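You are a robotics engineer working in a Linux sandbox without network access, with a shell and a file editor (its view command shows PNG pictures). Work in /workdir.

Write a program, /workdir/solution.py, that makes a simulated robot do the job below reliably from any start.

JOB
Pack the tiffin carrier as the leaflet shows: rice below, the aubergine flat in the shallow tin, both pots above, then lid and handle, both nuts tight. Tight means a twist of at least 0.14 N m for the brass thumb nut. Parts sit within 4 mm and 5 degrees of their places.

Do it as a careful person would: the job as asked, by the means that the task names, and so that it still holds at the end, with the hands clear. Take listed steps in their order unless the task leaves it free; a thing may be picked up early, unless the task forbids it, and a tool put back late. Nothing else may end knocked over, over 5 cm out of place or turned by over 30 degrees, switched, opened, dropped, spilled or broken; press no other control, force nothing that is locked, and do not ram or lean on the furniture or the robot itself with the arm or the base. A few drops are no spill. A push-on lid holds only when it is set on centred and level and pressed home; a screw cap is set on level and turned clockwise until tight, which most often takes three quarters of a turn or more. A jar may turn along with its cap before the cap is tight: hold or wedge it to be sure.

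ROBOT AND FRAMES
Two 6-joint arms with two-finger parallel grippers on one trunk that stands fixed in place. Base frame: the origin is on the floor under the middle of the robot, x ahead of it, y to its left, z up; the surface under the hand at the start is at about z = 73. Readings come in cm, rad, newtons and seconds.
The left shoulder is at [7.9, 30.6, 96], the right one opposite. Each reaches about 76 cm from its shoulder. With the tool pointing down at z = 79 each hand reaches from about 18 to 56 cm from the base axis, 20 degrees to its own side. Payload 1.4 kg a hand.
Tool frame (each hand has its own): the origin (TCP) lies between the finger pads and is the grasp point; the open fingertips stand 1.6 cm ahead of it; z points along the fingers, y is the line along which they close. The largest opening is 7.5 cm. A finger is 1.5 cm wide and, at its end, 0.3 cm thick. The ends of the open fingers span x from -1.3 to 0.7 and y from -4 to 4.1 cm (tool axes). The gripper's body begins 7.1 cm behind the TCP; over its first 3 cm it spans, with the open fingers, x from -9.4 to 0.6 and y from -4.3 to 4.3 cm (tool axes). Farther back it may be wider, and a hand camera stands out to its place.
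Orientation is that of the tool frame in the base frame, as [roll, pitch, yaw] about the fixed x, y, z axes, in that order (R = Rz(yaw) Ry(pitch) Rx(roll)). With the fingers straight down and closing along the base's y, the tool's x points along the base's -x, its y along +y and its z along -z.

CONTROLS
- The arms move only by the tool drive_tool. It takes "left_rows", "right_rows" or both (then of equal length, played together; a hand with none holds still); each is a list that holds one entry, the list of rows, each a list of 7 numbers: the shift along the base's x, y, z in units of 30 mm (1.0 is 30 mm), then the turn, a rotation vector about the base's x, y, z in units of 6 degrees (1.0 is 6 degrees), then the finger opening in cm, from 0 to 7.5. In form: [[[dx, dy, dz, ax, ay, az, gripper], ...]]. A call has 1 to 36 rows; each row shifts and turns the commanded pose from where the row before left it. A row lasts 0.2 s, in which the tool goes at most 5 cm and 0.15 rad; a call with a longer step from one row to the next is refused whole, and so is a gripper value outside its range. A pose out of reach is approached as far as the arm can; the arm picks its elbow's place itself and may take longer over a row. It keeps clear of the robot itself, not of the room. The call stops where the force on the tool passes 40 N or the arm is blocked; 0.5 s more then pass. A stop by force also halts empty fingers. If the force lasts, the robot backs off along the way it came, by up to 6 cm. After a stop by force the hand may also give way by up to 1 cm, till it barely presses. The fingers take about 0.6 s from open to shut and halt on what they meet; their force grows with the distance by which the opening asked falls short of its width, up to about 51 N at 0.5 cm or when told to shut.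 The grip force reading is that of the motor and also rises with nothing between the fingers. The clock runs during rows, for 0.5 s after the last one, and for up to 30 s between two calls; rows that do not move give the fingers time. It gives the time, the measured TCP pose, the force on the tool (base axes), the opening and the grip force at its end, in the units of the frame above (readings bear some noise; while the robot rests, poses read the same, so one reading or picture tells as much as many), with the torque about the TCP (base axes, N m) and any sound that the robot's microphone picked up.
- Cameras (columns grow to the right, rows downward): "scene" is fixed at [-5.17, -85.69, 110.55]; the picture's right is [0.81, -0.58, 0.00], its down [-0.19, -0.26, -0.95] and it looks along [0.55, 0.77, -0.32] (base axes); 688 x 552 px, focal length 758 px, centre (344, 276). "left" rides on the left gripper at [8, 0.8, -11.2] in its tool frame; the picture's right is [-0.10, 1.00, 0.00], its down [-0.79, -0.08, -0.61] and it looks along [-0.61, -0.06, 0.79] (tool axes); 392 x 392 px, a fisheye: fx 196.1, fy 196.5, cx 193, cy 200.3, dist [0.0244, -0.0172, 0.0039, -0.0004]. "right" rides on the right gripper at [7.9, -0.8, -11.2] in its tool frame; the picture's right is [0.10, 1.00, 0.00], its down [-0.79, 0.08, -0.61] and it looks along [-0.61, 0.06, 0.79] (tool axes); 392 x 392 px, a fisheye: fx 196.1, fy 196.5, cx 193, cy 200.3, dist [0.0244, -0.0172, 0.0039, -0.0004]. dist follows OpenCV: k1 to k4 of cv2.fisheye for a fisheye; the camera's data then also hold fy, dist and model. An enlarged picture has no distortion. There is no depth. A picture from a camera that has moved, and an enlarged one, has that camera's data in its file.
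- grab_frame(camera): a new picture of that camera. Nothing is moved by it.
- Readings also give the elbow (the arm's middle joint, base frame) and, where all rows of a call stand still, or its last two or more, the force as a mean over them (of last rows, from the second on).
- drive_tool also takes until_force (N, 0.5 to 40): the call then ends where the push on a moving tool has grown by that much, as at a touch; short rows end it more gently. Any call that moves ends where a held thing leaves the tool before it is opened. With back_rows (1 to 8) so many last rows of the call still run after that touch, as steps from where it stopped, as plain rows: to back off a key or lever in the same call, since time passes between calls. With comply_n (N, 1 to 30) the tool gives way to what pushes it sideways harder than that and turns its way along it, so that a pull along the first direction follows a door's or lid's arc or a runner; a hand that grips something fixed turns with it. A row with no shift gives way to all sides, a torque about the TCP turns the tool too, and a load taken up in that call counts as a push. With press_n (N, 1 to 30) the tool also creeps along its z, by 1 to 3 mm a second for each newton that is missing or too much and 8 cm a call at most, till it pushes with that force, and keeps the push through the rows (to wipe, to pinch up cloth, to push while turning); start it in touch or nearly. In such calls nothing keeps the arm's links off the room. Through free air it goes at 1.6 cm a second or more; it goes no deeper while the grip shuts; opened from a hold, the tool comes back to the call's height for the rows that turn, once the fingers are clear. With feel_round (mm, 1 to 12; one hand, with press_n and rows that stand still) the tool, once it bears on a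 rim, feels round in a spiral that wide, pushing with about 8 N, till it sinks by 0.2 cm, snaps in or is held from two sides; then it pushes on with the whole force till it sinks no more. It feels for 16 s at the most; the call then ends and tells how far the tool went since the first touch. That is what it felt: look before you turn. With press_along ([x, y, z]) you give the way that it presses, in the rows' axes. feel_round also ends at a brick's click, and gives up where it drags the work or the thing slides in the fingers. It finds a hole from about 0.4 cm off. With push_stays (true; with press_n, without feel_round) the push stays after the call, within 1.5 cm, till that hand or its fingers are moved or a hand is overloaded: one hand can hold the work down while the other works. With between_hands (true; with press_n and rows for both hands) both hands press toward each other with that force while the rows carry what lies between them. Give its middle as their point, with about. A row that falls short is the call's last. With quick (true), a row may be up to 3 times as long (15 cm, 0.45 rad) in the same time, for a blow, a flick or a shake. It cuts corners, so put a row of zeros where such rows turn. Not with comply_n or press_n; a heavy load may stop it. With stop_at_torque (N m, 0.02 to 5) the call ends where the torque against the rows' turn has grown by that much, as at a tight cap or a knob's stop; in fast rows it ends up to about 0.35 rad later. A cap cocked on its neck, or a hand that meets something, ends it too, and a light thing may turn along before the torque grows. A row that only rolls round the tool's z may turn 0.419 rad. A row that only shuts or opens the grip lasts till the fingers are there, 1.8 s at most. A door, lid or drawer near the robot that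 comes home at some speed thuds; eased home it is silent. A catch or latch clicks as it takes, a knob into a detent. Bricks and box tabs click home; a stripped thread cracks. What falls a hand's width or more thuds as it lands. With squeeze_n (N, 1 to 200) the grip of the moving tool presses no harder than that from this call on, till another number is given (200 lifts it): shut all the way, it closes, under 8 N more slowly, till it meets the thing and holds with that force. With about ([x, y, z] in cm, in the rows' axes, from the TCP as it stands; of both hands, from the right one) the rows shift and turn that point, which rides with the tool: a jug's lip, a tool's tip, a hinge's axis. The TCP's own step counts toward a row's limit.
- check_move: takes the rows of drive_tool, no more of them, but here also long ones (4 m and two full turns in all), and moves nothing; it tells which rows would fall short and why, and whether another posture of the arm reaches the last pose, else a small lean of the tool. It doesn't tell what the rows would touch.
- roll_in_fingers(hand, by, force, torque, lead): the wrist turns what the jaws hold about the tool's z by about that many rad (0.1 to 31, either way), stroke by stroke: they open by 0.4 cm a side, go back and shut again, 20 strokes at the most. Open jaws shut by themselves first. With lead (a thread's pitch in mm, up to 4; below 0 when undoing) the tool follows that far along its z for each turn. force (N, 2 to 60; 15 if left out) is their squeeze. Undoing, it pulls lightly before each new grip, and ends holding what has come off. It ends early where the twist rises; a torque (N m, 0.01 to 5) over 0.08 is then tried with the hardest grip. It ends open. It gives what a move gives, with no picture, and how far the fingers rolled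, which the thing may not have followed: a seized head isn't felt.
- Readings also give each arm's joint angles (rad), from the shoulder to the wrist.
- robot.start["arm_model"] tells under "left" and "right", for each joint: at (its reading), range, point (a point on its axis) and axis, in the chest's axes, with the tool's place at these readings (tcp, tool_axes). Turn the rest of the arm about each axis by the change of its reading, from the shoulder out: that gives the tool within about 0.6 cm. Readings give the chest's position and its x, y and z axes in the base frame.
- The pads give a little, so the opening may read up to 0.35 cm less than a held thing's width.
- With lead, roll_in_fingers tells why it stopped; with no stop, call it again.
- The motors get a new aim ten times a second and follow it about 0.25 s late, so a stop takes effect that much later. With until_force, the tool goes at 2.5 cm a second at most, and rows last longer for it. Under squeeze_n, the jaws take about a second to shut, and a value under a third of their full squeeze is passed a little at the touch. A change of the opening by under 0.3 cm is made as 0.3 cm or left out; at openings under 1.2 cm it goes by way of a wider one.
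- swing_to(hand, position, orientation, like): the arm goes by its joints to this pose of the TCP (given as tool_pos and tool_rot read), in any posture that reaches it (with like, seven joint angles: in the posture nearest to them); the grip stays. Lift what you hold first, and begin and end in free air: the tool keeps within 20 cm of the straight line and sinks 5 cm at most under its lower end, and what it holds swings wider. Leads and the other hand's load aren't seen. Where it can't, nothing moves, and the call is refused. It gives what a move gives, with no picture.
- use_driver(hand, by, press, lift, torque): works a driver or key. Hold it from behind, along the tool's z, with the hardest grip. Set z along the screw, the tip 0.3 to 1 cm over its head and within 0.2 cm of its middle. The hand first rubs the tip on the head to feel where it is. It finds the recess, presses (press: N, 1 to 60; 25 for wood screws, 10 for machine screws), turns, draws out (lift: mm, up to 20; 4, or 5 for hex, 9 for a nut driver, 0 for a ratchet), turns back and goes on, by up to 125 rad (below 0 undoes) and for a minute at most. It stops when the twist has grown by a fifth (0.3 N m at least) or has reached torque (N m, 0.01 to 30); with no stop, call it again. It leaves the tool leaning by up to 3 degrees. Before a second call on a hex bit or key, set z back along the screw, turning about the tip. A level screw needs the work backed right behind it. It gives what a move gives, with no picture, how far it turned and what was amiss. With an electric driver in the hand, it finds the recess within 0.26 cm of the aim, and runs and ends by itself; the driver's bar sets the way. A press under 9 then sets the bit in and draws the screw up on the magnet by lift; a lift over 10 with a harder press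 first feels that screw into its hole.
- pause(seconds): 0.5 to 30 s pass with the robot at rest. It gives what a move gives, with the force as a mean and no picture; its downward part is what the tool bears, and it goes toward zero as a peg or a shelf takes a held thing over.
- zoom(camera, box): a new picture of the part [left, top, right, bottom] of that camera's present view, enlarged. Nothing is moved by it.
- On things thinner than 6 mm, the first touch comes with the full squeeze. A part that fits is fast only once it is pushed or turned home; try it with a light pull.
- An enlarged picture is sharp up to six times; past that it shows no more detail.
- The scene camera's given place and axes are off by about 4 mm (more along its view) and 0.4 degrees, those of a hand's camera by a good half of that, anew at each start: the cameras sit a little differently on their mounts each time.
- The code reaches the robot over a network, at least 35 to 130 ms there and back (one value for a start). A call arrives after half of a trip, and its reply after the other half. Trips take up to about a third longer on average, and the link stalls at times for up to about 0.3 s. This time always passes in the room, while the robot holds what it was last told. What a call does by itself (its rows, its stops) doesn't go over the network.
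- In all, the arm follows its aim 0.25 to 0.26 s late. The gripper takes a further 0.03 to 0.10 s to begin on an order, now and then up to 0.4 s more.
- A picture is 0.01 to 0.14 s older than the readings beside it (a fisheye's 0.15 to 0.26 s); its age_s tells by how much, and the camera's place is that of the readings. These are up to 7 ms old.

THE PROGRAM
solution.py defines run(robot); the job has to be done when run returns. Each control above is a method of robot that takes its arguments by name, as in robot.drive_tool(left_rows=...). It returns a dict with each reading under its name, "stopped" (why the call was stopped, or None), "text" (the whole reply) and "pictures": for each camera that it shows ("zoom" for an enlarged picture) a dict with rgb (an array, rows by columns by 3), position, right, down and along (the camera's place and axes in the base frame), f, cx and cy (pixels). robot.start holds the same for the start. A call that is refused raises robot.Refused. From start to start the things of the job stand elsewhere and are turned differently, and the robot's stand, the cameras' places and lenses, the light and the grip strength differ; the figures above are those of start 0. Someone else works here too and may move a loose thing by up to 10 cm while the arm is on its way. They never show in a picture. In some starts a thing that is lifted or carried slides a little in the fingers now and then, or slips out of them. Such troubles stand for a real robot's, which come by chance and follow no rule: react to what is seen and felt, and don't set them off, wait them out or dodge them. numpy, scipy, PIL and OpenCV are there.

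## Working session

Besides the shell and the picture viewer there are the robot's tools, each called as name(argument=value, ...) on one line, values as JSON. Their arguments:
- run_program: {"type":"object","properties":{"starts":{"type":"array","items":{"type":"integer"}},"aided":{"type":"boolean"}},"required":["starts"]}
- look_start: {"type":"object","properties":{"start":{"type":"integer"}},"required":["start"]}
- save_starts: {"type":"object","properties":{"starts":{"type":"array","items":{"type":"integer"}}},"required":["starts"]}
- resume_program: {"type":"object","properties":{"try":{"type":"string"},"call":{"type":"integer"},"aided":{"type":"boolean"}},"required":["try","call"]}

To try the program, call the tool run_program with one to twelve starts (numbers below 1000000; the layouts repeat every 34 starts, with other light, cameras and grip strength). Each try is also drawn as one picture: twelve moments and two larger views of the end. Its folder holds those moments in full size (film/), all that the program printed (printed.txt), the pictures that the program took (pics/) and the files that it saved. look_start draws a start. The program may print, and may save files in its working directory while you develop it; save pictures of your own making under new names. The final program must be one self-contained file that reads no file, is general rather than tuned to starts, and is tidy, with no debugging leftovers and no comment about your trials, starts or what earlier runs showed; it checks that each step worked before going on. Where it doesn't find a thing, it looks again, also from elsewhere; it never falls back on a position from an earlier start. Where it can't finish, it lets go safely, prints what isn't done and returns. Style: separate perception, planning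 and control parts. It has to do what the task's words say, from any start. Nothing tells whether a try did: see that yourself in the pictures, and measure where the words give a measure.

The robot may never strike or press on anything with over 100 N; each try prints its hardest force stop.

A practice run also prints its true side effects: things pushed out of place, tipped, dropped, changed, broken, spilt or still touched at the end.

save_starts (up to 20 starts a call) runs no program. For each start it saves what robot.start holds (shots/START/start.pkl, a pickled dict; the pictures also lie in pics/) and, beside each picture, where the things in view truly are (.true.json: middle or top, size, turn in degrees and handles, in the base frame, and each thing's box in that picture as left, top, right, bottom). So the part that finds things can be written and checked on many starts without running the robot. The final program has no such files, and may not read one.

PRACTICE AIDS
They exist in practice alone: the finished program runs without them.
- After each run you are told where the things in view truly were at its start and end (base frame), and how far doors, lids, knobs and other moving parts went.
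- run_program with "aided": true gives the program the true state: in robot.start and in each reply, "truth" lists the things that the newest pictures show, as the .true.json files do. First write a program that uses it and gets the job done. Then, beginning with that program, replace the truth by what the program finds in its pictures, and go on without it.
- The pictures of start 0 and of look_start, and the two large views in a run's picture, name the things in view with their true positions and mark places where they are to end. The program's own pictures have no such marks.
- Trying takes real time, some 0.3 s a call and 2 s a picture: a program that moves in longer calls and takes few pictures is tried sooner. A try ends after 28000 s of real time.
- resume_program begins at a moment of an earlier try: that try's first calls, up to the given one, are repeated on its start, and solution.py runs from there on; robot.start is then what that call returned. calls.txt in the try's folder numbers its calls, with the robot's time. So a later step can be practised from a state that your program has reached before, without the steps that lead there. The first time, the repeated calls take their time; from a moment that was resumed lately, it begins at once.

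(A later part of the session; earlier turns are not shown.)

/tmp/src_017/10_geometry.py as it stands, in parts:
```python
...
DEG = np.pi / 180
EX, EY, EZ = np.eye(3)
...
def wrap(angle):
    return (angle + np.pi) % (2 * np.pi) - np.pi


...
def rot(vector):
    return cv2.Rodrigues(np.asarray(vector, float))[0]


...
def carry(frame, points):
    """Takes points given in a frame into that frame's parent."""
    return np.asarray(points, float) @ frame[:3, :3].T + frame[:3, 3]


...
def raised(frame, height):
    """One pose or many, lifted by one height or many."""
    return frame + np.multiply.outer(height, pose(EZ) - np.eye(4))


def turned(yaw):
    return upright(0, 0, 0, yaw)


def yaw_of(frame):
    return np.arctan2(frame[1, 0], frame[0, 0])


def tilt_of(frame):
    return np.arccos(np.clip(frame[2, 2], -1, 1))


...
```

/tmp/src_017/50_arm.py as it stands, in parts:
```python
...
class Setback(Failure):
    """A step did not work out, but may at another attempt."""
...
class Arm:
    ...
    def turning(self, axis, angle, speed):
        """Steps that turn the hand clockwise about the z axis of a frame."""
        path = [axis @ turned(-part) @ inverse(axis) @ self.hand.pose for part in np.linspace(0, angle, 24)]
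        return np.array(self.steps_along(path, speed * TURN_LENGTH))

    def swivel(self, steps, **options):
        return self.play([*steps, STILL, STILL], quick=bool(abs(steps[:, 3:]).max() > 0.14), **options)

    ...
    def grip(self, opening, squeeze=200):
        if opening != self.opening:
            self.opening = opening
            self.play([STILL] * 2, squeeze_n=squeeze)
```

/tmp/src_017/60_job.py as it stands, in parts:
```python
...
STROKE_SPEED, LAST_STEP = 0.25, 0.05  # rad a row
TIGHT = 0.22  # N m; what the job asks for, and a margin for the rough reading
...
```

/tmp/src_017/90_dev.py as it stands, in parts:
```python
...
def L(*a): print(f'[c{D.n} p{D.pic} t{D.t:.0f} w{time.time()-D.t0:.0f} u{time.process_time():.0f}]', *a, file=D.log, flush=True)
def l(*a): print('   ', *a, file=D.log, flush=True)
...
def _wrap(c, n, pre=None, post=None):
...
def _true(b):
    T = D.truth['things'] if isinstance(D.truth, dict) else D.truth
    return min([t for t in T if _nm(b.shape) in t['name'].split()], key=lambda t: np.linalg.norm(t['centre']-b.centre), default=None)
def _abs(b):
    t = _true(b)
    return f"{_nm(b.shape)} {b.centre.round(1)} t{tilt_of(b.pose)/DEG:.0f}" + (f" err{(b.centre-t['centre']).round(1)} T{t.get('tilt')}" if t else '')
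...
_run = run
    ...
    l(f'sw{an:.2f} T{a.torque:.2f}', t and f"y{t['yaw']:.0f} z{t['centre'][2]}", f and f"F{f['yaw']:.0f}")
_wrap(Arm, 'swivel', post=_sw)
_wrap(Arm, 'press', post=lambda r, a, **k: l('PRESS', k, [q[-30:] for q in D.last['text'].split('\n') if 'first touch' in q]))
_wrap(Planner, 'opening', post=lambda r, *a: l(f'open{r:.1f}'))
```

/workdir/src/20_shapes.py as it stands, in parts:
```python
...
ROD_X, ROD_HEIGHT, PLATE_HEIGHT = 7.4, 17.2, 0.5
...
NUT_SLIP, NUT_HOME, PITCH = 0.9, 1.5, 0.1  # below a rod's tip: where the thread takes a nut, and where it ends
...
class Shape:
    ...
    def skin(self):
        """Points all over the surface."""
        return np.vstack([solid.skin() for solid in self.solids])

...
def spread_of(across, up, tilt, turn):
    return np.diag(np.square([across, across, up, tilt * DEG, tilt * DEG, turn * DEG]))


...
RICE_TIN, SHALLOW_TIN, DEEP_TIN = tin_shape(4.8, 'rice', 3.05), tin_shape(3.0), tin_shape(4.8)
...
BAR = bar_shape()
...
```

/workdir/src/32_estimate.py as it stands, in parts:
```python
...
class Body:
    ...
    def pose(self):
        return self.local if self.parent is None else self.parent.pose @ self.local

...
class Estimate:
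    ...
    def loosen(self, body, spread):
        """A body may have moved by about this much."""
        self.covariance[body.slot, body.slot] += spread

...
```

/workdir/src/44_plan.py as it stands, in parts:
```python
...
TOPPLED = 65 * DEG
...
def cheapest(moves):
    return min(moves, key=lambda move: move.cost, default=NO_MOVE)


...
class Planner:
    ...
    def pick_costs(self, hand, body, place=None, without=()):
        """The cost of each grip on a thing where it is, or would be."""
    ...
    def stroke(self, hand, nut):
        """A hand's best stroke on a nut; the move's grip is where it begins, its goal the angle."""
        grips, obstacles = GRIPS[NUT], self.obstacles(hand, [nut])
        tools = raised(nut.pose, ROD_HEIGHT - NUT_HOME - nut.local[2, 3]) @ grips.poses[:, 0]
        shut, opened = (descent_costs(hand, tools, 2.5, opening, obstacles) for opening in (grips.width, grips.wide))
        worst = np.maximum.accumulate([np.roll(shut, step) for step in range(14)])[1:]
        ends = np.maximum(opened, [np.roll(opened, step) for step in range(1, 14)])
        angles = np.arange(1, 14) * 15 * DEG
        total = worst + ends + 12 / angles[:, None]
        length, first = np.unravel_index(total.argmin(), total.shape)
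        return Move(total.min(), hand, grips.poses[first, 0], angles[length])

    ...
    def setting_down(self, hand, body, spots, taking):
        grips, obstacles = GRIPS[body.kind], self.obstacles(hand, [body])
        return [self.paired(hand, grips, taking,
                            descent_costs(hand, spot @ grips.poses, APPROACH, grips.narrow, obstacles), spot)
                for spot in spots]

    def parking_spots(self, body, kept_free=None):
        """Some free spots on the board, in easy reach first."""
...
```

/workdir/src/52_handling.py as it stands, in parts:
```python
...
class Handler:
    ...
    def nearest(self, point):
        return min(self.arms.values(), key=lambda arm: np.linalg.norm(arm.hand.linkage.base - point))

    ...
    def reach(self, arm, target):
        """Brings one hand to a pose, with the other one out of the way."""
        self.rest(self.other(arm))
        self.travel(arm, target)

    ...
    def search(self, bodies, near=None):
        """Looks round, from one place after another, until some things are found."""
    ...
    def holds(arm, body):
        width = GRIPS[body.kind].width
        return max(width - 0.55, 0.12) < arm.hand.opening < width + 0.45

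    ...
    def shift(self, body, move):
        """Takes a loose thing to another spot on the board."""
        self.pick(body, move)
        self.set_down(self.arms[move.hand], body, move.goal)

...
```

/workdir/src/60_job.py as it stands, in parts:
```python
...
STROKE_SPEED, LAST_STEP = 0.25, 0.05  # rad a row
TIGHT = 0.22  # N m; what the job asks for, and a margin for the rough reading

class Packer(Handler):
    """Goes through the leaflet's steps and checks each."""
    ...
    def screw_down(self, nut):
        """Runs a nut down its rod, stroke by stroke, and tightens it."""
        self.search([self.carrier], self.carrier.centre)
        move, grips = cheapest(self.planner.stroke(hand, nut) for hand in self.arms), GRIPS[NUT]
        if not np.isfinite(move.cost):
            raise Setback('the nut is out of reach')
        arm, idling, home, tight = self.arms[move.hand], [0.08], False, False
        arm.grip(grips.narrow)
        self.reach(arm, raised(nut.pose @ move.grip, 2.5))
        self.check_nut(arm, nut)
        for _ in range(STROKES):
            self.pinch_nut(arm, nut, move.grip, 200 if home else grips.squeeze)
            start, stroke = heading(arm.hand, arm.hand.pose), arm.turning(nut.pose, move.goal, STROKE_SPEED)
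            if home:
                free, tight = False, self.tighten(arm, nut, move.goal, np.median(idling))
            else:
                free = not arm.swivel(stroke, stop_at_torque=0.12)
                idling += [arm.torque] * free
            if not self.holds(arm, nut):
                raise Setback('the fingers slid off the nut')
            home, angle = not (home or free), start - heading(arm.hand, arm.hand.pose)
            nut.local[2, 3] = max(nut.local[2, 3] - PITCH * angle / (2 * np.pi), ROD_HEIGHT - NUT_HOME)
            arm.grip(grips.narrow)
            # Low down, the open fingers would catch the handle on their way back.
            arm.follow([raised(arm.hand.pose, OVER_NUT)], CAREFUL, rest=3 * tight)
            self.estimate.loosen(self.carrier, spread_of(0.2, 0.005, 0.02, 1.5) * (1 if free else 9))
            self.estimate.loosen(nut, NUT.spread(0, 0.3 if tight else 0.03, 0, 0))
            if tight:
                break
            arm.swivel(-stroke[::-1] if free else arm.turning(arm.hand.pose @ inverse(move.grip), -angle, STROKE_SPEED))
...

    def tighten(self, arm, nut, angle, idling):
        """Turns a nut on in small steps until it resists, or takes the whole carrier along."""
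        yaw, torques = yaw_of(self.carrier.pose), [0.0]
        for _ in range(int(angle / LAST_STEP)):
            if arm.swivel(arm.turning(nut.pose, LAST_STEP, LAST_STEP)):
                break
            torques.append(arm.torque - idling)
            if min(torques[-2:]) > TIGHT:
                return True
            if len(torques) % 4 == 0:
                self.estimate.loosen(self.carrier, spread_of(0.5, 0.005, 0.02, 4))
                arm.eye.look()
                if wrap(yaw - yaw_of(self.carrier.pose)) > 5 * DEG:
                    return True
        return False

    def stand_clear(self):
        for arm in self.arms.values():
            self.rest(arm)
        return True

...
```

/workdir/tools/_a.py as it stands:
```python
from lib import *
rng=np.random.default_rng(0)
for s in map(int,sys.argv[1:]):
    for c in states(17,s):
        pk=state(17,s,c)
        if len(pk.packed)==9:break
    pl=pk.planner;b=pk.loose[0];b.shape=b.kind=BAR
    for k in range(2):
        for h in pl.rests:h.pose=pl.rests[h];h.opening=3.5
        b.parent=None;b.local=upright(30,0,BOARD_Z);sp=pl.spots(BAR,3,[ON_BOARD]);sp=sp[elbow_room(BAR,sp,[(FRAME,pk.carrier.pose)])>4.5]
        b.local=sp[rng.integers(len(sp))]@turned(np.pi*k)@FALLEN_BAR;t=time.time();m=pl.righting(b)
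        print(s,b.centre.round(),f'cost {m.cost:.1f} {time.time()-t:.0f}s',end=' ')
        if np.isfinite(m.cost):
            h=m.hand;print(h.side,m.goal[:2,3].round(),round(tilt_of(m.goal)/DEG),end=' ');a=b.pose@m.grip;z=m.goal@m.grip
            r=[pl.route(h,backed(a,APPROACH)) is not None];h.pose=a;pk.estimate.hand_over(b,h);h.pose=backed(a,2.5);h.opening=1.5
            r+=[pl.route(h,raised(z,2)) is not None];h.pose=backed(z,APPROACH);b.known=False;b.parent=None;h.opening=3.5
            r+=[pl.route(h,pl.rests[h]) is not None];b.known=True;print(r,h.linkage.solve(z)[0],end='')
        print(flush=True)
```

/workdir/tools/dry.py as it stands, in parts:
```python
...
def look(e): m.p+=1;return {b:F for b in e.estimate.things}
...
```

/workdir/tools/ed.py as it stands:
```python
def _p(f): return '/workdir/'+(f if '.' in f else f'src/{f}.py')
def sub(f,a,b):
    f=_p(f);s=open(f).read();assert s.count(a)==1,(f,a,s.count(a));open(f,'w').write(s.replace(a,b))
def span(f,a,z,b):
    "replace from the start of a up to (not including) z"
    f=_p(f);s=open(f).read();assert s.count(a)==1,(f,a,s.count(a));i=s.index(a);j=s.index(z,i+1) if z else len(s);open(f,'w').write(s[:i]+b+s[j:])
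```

```bash
cd /workdir; cat > tools/_e.py <<'E'
from ed import *
span('60_job','''    def tighten(''','''    def stand_clear''','''    def tighten(self, arm, nut, angle, idling):
        """Turns a nut on in small steps; tells whether it resisted enough before it took the carrier along."""
        yaw, torques = yaw_of(self.carrier.pose), [0.0]
        for _ in range(min(int(angle / LAST_STEP), 16)):
            if arm.swivel(arm.turning(nut.pose, LAST_STEP, LAST_STEP)):
                break
            torques.append(arm.torque - idling)
            if min(torques[-2:]) > TIGHT + TORQUE_DOUBT:
                return True
            if len(torques) % 4 == 0:
                self.estimate.loosen(self.carrier, spread_of(0.5, 0.005, 0.02, 4))
                arm.eye.look()
                if wrap(yaw - yaw_of(self.carrier.pose)) > 5 * DEG:
                    return np.mean(torques[-2:]) > TIGHT
        return False

''')
sub('60_job',"TIGHT = 0.22  # N m; what the job asks for, and a margin for the rough reading","TIGHT, TORQUE_DOUBT = 0.14, 0.08  # N m")
sub('60_job','''            if not self.holds(arm, nut):
                raise Setback('the fingers slid off the nut')
''','')
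sub('60_job','''            arm.grip(grips.narrow)
            # Low''','''            if not self.holds(arm, nut):
                raise Setback('the fingers slid off the nut')
            arm.grip(grips.narrow)
            # Low''')
sub('44_plan','''        tools = raised(nut.pose, ROD_HEIGHT - NUT_HOME - nut.local[2, 3]) @ grips.poses[:, 0]
''','''        pinches = grips.poses[:, 0] @ pose(0.2 * EX)  # keeps the fingers' backs off the handle
        tools = raised(nut.pose, ROD_HEIGHT - NUT_HOME - nut.local[2, 3]) @ pinches
''')
sub('44_plan',"grips.poses[first, 0], angles","pinches[first], angles")
sub('90_dev',"_wrap(Arm, 'swivel', post=_sw)","""_wrap(Arm, 'swivel', post=_sw)
_wrap(Eye, 'find_again', post=lambda r, e, b: l('again', b.known, _abs(b), round(yaw_of(b.pose)/DEG), (_true(b) or {}).get('yaw')))
_wrap(Planner, 'stroke', post=lambda r, p, h, n: l('stroke', h.side, f'{r.cost:.1f} {r.goal/DEG:.0f}'))""")
sub('tools/dry.py',"IM=[]\n","IM=[]\nwrapm(Planner,'stroke',lambda r,p,h,n:print(f'S{r.goal/DEG:.0f}/{r.cost:.0f}',end=' ') if np.isfinite(r.cost) else 0)\n")
E
python3 tools/_e.py; (GO=1 timeout 1500 python3 tools/dry.py $(seq 0 16) > /tmp/d0.txt 2>&1 & GO=1 timeout 1500 python3 tools/dry.py $(seq 17 33) > /tmp/d1.txt 2>&1 &) ; sleep 420; tools/dsum; ls probes
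```

```text
0 fram:r11> aube:l44/6.1 S195/6 S75/16 S195/6 OK | 770s; 1 lid:r11> fram:l33> aube:l11> Trying again: there is no clear way aube:r44/7.4 aube:l22> S15/51 S195/6 S195/6 OK | 861s; 2 lid:r0> fram:r22> S195/7 S195/5 S195/5 OK | 818s; 3 lid:r11> nut:r11> fram:l11> S195/6 S195/5 S195/6 OK | 837s; 4 hand:r11> fram:l22> S90/14 S195/6 S195/6 OK | 802s; 5 hand:l0> fram:l22> S195/6 S195/6 S195/5 OK | 825s; 6 hand:r11> fram:l33> S195/7 S195/7 OK | 811s; 7 lid:r11> fram:l33> S195/6 S195/5 S195/6 OK | 802s; 8 lid:r0> fram:l22> nut:r90> S195/6 S195/5 S195/6 OK | 842s; 9 hand:r0> fram:r11> S195/6 S195/5 S195/6 OK | 806s; 10 hand:l11> fram:l22> S195/7 S195/6 S195/6 OK | 803s; 11 lid:r11> hand:l0> fram:l22> S195/6 S195/6 S195/6 OK | 851s; 12 fram:l22> S60/19 S195/6 S195/6 OK | 789s; 13 lid:r0> fram:r11> S195/6 S195/5 S195/6 OK | 821s; 14 fram:l11> aube:l-30> chut:r-30> S60/16 S195/7 S195/7 OK | 832s; 15 lid:r11> fram:l22> S195/6 S195/5 S195/6 OK | 831s; 16 hand:r0> fram:r22> S195/6 S195/5 S195/6 OK | 828s; 17 hand:r0> fram:l22> S90/13 S195/5 S195/6 OK | 817s; 18 hand:r11> fram:r33> aube:l11> S195/6 S45/22 S195/6 OK | 838s; 19 hand:r0> fram:r11> S195/6 S195/5 S195/6 OK | 828s; 20 hand:r0> fram:r22> S195/6 S195/5 S195/6 OK | 822s; 21 hand:r0> fram:r22> S195/6 S195/5 S195/6 OK | 810s; 22 hand:r0> fram:r22> aube:l-30> aube:l-30> S195/5 S195/6 S195/5 OK | 840s; 23 fram:l11> S195/6 S195/7 S195/6 OK | 788s; 24 lid:r11> fram:l33> S195/6 S45/22 S195/6 OK | 801s; 25 hand:r0> fram:r11> S195/6 S195/5 S195/6 OK | 815s; 26 fram:r11> S195/6 S195/5 S195/6 OK | 793s; 27 hand:l0> fram:l22> S195/6 S195/6 S195/6 OK | 809s; 28 fram:l11> hand:r19/6.2 S195/6 S195/6 S195/6 OK | 802s; 29 hand:r0> fram:r22> S195/6 S195/5 S195/6 OK | 808s; 30 lid:r0> fram:r22> aube:l-30> aube:l-30> S195/5 S195/8 S195/5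 OK | 864s; 31 lid:r11> nut:r11> fram:l33> S195/6 S195/5 S195/6 OK | 836s; 32 hand:r11> fram:l22> S195/7 S195/6 S195/6 OK | 807s; 33 fram:l11> S75/14 S195/6 S195/6 OK | 776s; ; nut1.py
nut2.py
nut3.py
nut4.py
stand.py
```

```bash
cd /workdir; cat > probes/faults.py <<'E'
def _tip(robot):
    o = Packer.pack; todo = [38, 52, 75]
    def pack(s, sh, g):
        if sh is BAR and todo:
            b = s.loose[0]; s.search([b], b.centre); pl = s.planner
            if tilt_of(b.pose) > TOPPLED: todo.clear(); return o(s, sh, g)
            a = todo.pop(0); L('PROBE tip', a)
            t = pose(rotation=rot(EX * a * DEG)); t = raised(t, -carry(t, BAR.skin())[:, 2].min())
            sp = np.array([x @ turned(y) for x in pl.parking_spots(b) for y in (0, np.pi)])
            s.shift(b, cheapest(m for h in s.arms for m in pl.setting_down(h, b, sp @ t, pl.pick_costs(h, b))))
            return False
        return o(s, sh, g)
    Packer.pack = pack; _run(robot)
def _lose(robot):
    o = Packer.insert; todo = {DEEP_TIN: pose((3, -3, 0), rot(EZ * .5)), BAR: turned(-.35)}; n = [0]
    def insert(s, a, b, g):
        if b.shape in todo: L('PROBE lose'); s.carrier.local = s.carrier.local @ todo.pop(b.shape)
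        return o(s, a, b, g)
    Packer.insert = insert
    p = Packer.screw_down
    def screw_down(s, nut):
        n[0] += 1
        if n[0] == 1: L('PROBE lose'); s.reach(s.nearest(nut.centre), s.planner.rests[s.nearest(nut.centre).hand]); s.carrier.local = s.carrier.local @ turned(.5)
        return p(s, nut)
    Packer.screw_down = screw_down
    _run(robot)
PROBES = {73: _tip, 5: _tip, 75: _lose, 7: _lose}
E
grep -n "EY \* slant" src/44_plan.py
```

```text
213:            tipped, taking = pose(rotation=rot(EY * slant)), self.pick_costs(hand, body)
```

```bash
cd /workdir; sed -i 's/rot(EY \* slant)/rot(EX * slant)/' src/44_plan.py; (timeout 400 python3 tools/_a.py 62 37 44 48 > /tmp/o1.txt 2>&1 & timeout 400 python3 tools/_a.py 58 74 85 86 >/tmp/o2.txt 2>&1; wait); cat /tmp/o1.txt /tmp/o2.txt; (GO=1 DEV=probes/faults.py timeout 200 python3 tools/dry.py 5 > /tmp/d0.txt 2>&1 & GO=1 DEV=probes/faults.py timeout 200 python3 tools/dry.py 7 > /tmp/d1.txt 2>&1; wait); tools/dsum; grep -h -A6 'Traceback\|PROBE\|HOOK' /tmp/dry/start[57]/log.txt | grep 'Trace\|PROBE\|HOOK\|Error' | sort | uniq -c | head; cat tools/build.sh
```

```text
62 [27. -7. 75.] cost 9.7 3s right [ 39. -12.] 24 [True, True, True] [ 0.07  0.88  2.07 -0.69 -1.11  0.99]
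62 [ 44. -17.  75.] cost 9.4 3s right [28. -4.] 24 [True, True, True] [ 0.41  0.82  1.88  0.24 -1.27  0.14]
37 [41. 40. 75.] cost 9.4 1s left [43. 22.] 24 [True, True, True] [ 0.21  0.88  2.18 -0.93  0.99 -1.03]
37 [53. 21. 75.] cost 9.5 1s left [43. 30.] 24 [True, True, True] [-0.45  0.84  2.05 -0.51 -1.16  0.75]
44 [58. -2. 75.] cost 10.6 1s right [ 38. -49.] 24 [True, True, True] [-0.1   0.9   1.94 -0.3   1.27 -0.45]
44 [ 43. -32.  75.] cost 9.3 1s right [ 36. -14.] 24 [True, True, True] [ 0.02  0.8   2.12 -0.4  -1.21  0.59]
48 [32. 39. 75.] cost 59.7 2s left [44. 30.] 24 [True, True, True] [ 0.38  0.72  1.99 -0.17  0.97 -0.6 ]
48 [26. 26. 75.] cost 21.8 3s left [44. 30.] 37 [True, True, True] [-0.28  0.73  2.34 -0.93 -0.44  1.41]
58 [38. 32. 75.] cost 9.6 1s left [45. 27.] 24 [True, True, True] [-0.49  0.86  1.9  -0.26 -1.2   0.62]
58 [58. -5. 75.] cost 10.4 2s right [45. 27.] 24 [True, True, True] [ 1.06  1.34  0.93 -0.4   0.58  1.57]
74 [49. 23. 75.] cost 9.3 1s left [ 44. -30.] 24 [True, True, True] [-1.01  1.36  0.87 -0.36  0.23  1.58]
74 [58. -5. 75.] cost 10.1 2s right [ 47. -21.] 24 [True, True, True] [-0.16  0.93  1.98 -0.8  -1.07  0.93]
85 [54.  1. 75.] cost 10.7 3s right [ 34. -49.] 24 [True, True, True] [-0.09  0.86  2.11 -0.42  1.27 -0.45]
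85 [36. 38. 75.] cost inf 0s 
86 [51. 13. 75.] cost 9.5 1s left [42.  9.] 24 [True, True, True] [-0.14  0.9   1.89 -0.49  1.13 -0.83]
86 [42. 24. 75.] cost inf 0s 
5 hand:l0> fram:l22> hand:l0> hand:l11> hand:l11> S195/6 S195/6 S195/5 OK | 899s; 7 lid:r11> fram:l33> S195/5 S195/7 OK | 803s; ;     690     HOOK AttributeError("type object 'F' has no attribute 'spread'")
      1 [c122 p0 t0 w12 u12] PROBE lose
      1 [c176 p0 t0 w14 u14] PROBE tip 38
      1 [c185 p0 t0 w17 u17] PROBE lose
      1 [c192 p0 t0 w15 u15] PROBE tip 52
      1 [c205 p0 t0 w15 u16] PROBE tip 75
      1 [c205 p0 t0 w18 u18] PROBE lose
#!/bin/bash
# build.sh final | build.sh WATCHDOG_SECONDS [probe.py]
cd /workdir; cat src/[0-8]*.py > solution.py
if [ "$1" != final ]; then cat src/90_dev.py >> solution.py; echo "WATCHDOG = $1" >> solution.py; [ -n "$2" ] && cat $2 >> solution.py; fi
python3 -c "import solution" && wc -l solution.py; date
```

```bash
cd /workdir; cat tools/build.sh; cat probes/faults.py; wc -l src/*.py
```

```text
#!/bin/bash
# build.sh final | build.sh WATCHDOG_SECONDS [probe.py]
cd /workdir; cat src/[0-8]*.py > solution.py
if [ "$1" != final ]; then cat src/90_dev.py >> solution.py; echo "WATCHDOG = $1" >> solution.py; [ -n "$2" ] && cat $2 >> solution.py; fi
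python3 -c "import solution" && wc -l solution.py; date
def _tip(robot):
    o = Packer.pack; todo = [38, 52, 75]
    def pack(s, sh, g):
        if sh is BAR and todo:
            b = s.loose[0]; s.search([b], b.centre); pl = s.planner
            if tilt_of(b.pose) > TOPPLED: todo.clear(); return o(s, sh, g)
            a = todo.pop(0); L('PROBE tip', a)
            t = pose(rotation=rot(EX * a * DEG)); t = raised(t, -carry(t, BAR.skin())[:, 2].min())
            sp = np.array([x @ turned(y) for x in pl.parking_spots(b) for y in (0, np.pi)])
            s.shift(b, cheapest(m for h in s.arms for m in pl.setting_down(h, b, sp @ t, pl.pick_costs(h, b))))
            return False
        return o(s, sh, g)
    Packer.pack = pack; _run(robot)
def _lose(robot):
    o = Packer.insert; todo = {DEEP_TIN: pose((3, -3, 0), rot(EZ * .5)), BAR: turned(-.35)}; n = [0]
    def insert(s, a, b, g):
        if b.shape in todo: L('PROBE lose'); s.carrier.local = s.carrier.local @ todo.pop(b.shape)
        return o(s, a, b, g)
    Packer.insert = insert
    p = Packer.screw_down
    def screw_down(s, nut):
        n[0] += 1
        if n[0] == 1: L('PROBE lose'); s.reach(s.nearest(nut.centre), s.planner.rests[s.nearest(nut.centre).hand]); s.carrier.local = s.carrier.local @ turned(.5)
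        return p(s, nut)
    Packer.screw_down = screw_down
    _run(robot)
PROBES = {73: _tip, 5: _tip, 75: _lose, 7: _lose}
   234 src/10_geometry.py
   196 src/20_shapes.py
   333 src/30_fit.py
   220 src/32_estimate.py
   292 src/34_eye.py
    55 src/40_kinematics.py
   138 src/42_grips.py
   339 src/44_plan.py
   126 src/50_arm.py
   222 src/52_handling.py
   275 src/60_job.py
   116 src/90_dev.py
  2546 total
```

```bash
cd /workdir; cp -r src /tmp/src_018; tools/build.sh 6000 probes/faults.py; cat src/90_dev.py
```

```text
2574 solution.py
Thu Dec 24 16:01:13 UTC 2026


# ---- development only ----
import os, sys, time, pickle, threading, traceback, re
np.set_printoptions(suppress=True, linewidth=220, precision=2)
class D: t0 = time.time(); log = None; n = 0; pic = 0; t = 0; truth = []; im = None; view = None; pk = None
_SH = {'frame':FRAME,'rice':RICE_TIN,'shallow':SHALLOW_TIN,'deep':DEEP_TIN,'round':ROUND,'dal':DAL_POT,'chutney':CHUTNEY_POT,'lid':LID,'bar':BAR,'nut':NUT,'platter':PLATTER,'board':BOARD}
def _nm(s): return next((k for k in _SH if _SH[k] is s), 'frame' if s.paint == 'any' else 'hand')
def L(*a): print(f'[c{D.n} p{D.pic} t{D.t:.0f} w{time.time()-D.t0:.0f} u{time.process_time():.0f}]', *a, file=D.log, flush=True)
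def l(*a): print('   ', *a, file=D.log, flush=True)
class Proxy:
    def __init__(s, r): s.r = r; s.start = r.start; s.Refused = r.Refused; s.f = open('calls.pkl', 'wb'); pickle.dump(r.start, s.f)
    def __getattr__(s, n):
        def call(**k):
            x = getattr(s.r, n)(**k); D.n += 1; D.t = x.get('t', D.t); D.last = x; y = dict(x)
            if x.get('pictures'):
                _flush(); D.pic += 1; D.truth = x.get('truth') or []
                y['pictures'] = {c: dict(p, rgb=cv2.imencode('.png', np.asarray(p['rgb']))[1]) for c, p in x['pictures'].items()}
            pickle.dump((n, k, y), s.f); s.f.flush()
            if x.get('stopped'): L('STOPPED', n, x['stopped'])
            if 'out of reach' in x.get('text', ''): L('SHORT', x['text'][x['text'].index('(row'):][:90].split('\n')[0])
            if re.search('sound|thud|heard|click', x.get('text', '')): L('SOUND', [q for q in x['text'].split('\n') if re.search('sound|thud|heard|click', q)])
            return x
        return call
def _flush():
    if D.im is not None: cv2.imwrite(f'dbg/{D.pic:03d}.jpg', D.im); l(f'p{D.pic}', D.line); D.im = None
def _draw(f, tag=''):
    if D.im is None: D.im = cv2.resize((255*(f.view.rgb[..., ::-1]/255)**.75).astype('u1'), None, fx=1.5, fy=1.5, interpolation=cv2.INTER_CUBIC); D.line = ''
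    tr = f.trace()
    if tr:
        d, w = tr.offsets(2.5)
        for u, a, b in zip(tr.pixels, d, w):
            cv2.circle(D.im, tuple((((u+.5)*1.5-.5)*16).round().astype(int).tolist()), 13, ((255,255,0) if f.good else (0,255,255)) if b > 0 and abs(a) < 1.5 else (255,0,255), -1, cv2.LINE_AA, 4)
        D.line += f"{tag}{_nm(f.shape)[:4]}{'' if f.good else '!'} {f.quality*100:.0f}" + (f"s{f.surprise:.0f}" if f.surprise > 9 else '') + (f"v{f.share*100:.0f}p{f.painted*100:.0f}" if not f.good or tag else '') + ' '
def _safe(f, *a, **k):
    try: f(*a, **k)
    except Exception as e: l('HOOK', repr(e)[:80])
def _wrap(c, n, pre=None, post=None):
    if not hasattr(c, n): return
    o = getattr(c, n)
    def g(*a, **k):
        if pre: _safe(pre, *a, **k)
        r = o(*a, **k)
        if post: _safe(post, r, *a, **k)
        return r
    setattr(c, n, g)
def _true(b):
    T = D.truth['things'] if isinstance(D.truth, dict) else D.truth
    return min([t for t in T if _nm(b.shape) in t['name'].split()], key=lambda t: np.linalg.norm(t['centre']-b.centre), default=None)
def _abs(b):
    t = _true(b)
    return f"{_nm(b.shape)} {b.centre.round(1)} t{tilt_of(b.pose)/DEG:.0f}" + (f" err{(b.centre-t['centre']).round(1)} T{t.get('tilt')}" if t else '')
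def _rel(s, b):
    if b is s.carrier or apart(b.pose, s.carrier.pose) > 12: return _abs(b)
    e = inverse(s.carrier.pose) @ b.pose; t, f = _true(b), _true(s.carrier)
    out = f"{_nm(b.shape)} rel {e[:3,3]} ax{(e[:2,2]/DEG).round(1)} y{(yaw_of(e)/DEG+90)%180-90:.1f} sd{np.sqrt(np.diag(s.estimate.spread(b,s.carrier)))[:3]}"
    if t and f: out += f" TRUE {(np.subtract(t['centre'], f['centre'])+EZ*8.6) @ s.carrier.pose[:3,:3]-e[:3,2]*b.shape.height/2} t{t['tilt']} y{(t['yaw']-f['yaw']+90)%180-90} F{f['centre']} {f['yaw']} {f['tilt']}"
    return out
_wrap(Eye, 'track', post=lambda f, *a: _draw(f, '~' if f.spread[0,0] > .12 and f.spread[2,2] > .12 and len(a) > 3 else ''))
_wrap(Eye, 'recognise', post=lambda r, *a: r and _draw(max(r, key=lambda x: x[0])[1], '?'))
def _d0(e, *a): D.miss = e.estimate.missing
def _d1(r, e, *a): L('discover', e.hand.side, '; '.join(_abs(b) for b in D.miss if b.known), '| missing', [_nm(b.shape) for b in e.estimate.missing])
_wrap(Eye, 'discover', _d0, _d1)
def _s0(*a, **k): D.ms = []
_wrap(Arm, 'settle', _s0, lambda r, a, t, tol, *x, **k: l(f's({tol})', ' '.join(m for m, _ in itertools.groupby(D.ms))))
_wrap(Arm, 'miss', post=lambda r, *a: getattr(D, 'ms', []).append(f'{np.linalg.norm(r[0]*(1,1,.5)):.2f}/{np.linalg.norm(r[1])/DEG:.1f}'))
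_wrap(Arm, 'grip', post=lambda r, a, o, *x: o < 1 and l('grip', a.side, o, '->', a.hand.opening, D.last.get(a.side+'_grip_force')))
def _hp(a, t): return f"{a.side} {t[:3,3].round(1)} hd{heading(a.hand,t)/DEG:.0f} ln{np.arcsin(-t[2,0])/DEG:.0f} room{a.hand.room(t):.2f}"
_wrap(Handler, 'travel', post=lambda r, s, a, t: l('went', _hp(a, t), 'off', np.round(gap(a.hand.pose, t), 2)))
_wrap(Handler, 'pick', lambda s, b, m, *x: L('PICK', b.name, _hp(s.arms[m.hand], b.pose @ m.grip), f'cost{m.cost:.1f}'))
_wrap(Handler, 'confirm', post=lambda r, s, a, b: L('confirm', _abs(b)))
_wrap(Handler, 'observe', post=lambda r, s, a, b, *x, **k: L('obs' if r else 'UNSEEN', _rel(s, b)))
_wrap(Handler, 'set_down', lambda s, a, b, p: L('SET DOWN', b.name, p[:3, 3]))
_wrap(Handler, 'release', lambda s, a, b, *x: L('release', _rel(s, b).split('TRUE')[0]))
_wrap(Packer, 'insert', lambda s, a, b, g: L('INSERT', b.name, _hp(a, s.aim(b, g, 0)[0])), lambda r, s, a, b, g: L('DONE', b.name))
_wrap(Planner, 'site', post=lambda r, *a: L('SITE', None if r[0] is None else (r[0][:2, 3], round(yaw_of(r[0])/DEG)), [b.name for b in r[1]]))
_wrap(Packer, '__init__', post=lambda r, s, *a: setattr(D, 'pk', s))
Failure.__init__ = lambda s, m: (Exception.__init__(s, m), L('SETBACK', m))[0]
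class _P(pickle.Pickler):
    def persistent_id(s, o):
        if isinstance(o, Proxy): return 'robot'
        if isinstance(o, type) and globals().get(o.__name__) is o: return 'G' + o.__name__
        if isinstance(o, Shape): return next((k for k in _SH if _SH[k] is o), None)
class _U(pickle.Unpickler):
    def persistent_load(s, k): return D.robot if k == 'robot' else globals()[k[1:]] if k[0] == 'G' else _SH[k]
def _save(s, *a):
    for x in s.arms.values(): x.eye.view.layers.clear()
    with open(f'state_{D.n}.pkl', 'wb') as f: _P(f).dump(s)
    L('STEP', a[0].__name__, [_nm(x) for x in a if isinstance(x, Shape)])
_wrap(Packer, 'persist', _save)
_wrap(Packer, 'recover', lambda s: _save(s, s.recover))
_run = run
def run(robot):
    w = threading.Timer(WATCHDOG, lambda: (L('WATCHDOG'), os._exit(3))); w.daemon = True; w.start()
    os.makedirs('dbg', exist_ok=True); D.log = open('log.txt', 'w'); D.robot = Proxy(robot)
    m = re.search(r'start(\d+)', os.getcwd()); D.start = int(m.group(1)) if m else -1
    try: (PROBES.get(D.start) or PROBES.get('all') or _run)(D.robot)
    except Exception: L(traceback.format_exc()); print('CRASH', traceback.format_exc()[-100:])
    _flush(); L('END'); w.cancel()
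PROBES = {}
def _unmerge(pk):
    for b in pk.estimate.bodies:
        if not hasattr(b, 'touched'): b.touched = False; b.failed_grips = []
        if not hasattr(b, 'kind'): b.kind = FRAME if b is pk.carrier else b.shape
    if not hasattr(pk.carrier.shape, 'floor'): pk.carrier.shape.floor = pk.carrier.shape.face[0, 2] - 2.7
    if not hasattr(pk, 'packed'): pk.packed = [0] * (12 - len(pk.loose)); pk.site = pk.carrier.pose; pk.carrier_seen = True; pk.facing = np.eye(4)
    return pk
def _sw(r, a, st, **k):
    an = -st[:, 5].sum()
    D.truth = D.last.get('truth') or D.truth; n = D.pk.packed[-1]; t, f = _true(n), _true(D.pk.carrier)
    l(f'sw{an:.2f} T{a.torque:.2f}', t and f"y{t['yaw']:.0f} z{t['centre'][2]}", f and f"F{f['yaw']:.0f}")
_wrap(Arm, 'swivel', post=_sw)
_wrap(Eye, 'find_again', post=lambda r, e, b: l('again', b.known, _abs(b), round(yaw_of(b.pose)/DEG), (_true(b) or {}).get('yaw')))
_wrap(Planner, 'stroke', post=lambda r, p, h, n: l('stroke', h.side, f'{r.cost:.1f} {r.goal/DEG:.0f}'))
_wrap(Arm, 'press', post=lambda r, a, **k: l('PRESS', k, [q[-30:] for q in D.last['text'].split('\n') if 'first touch' in q]))
_wrap(Planner, 'opening', post=lambda r, *a: l(f'open{r:.1f}'))
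```

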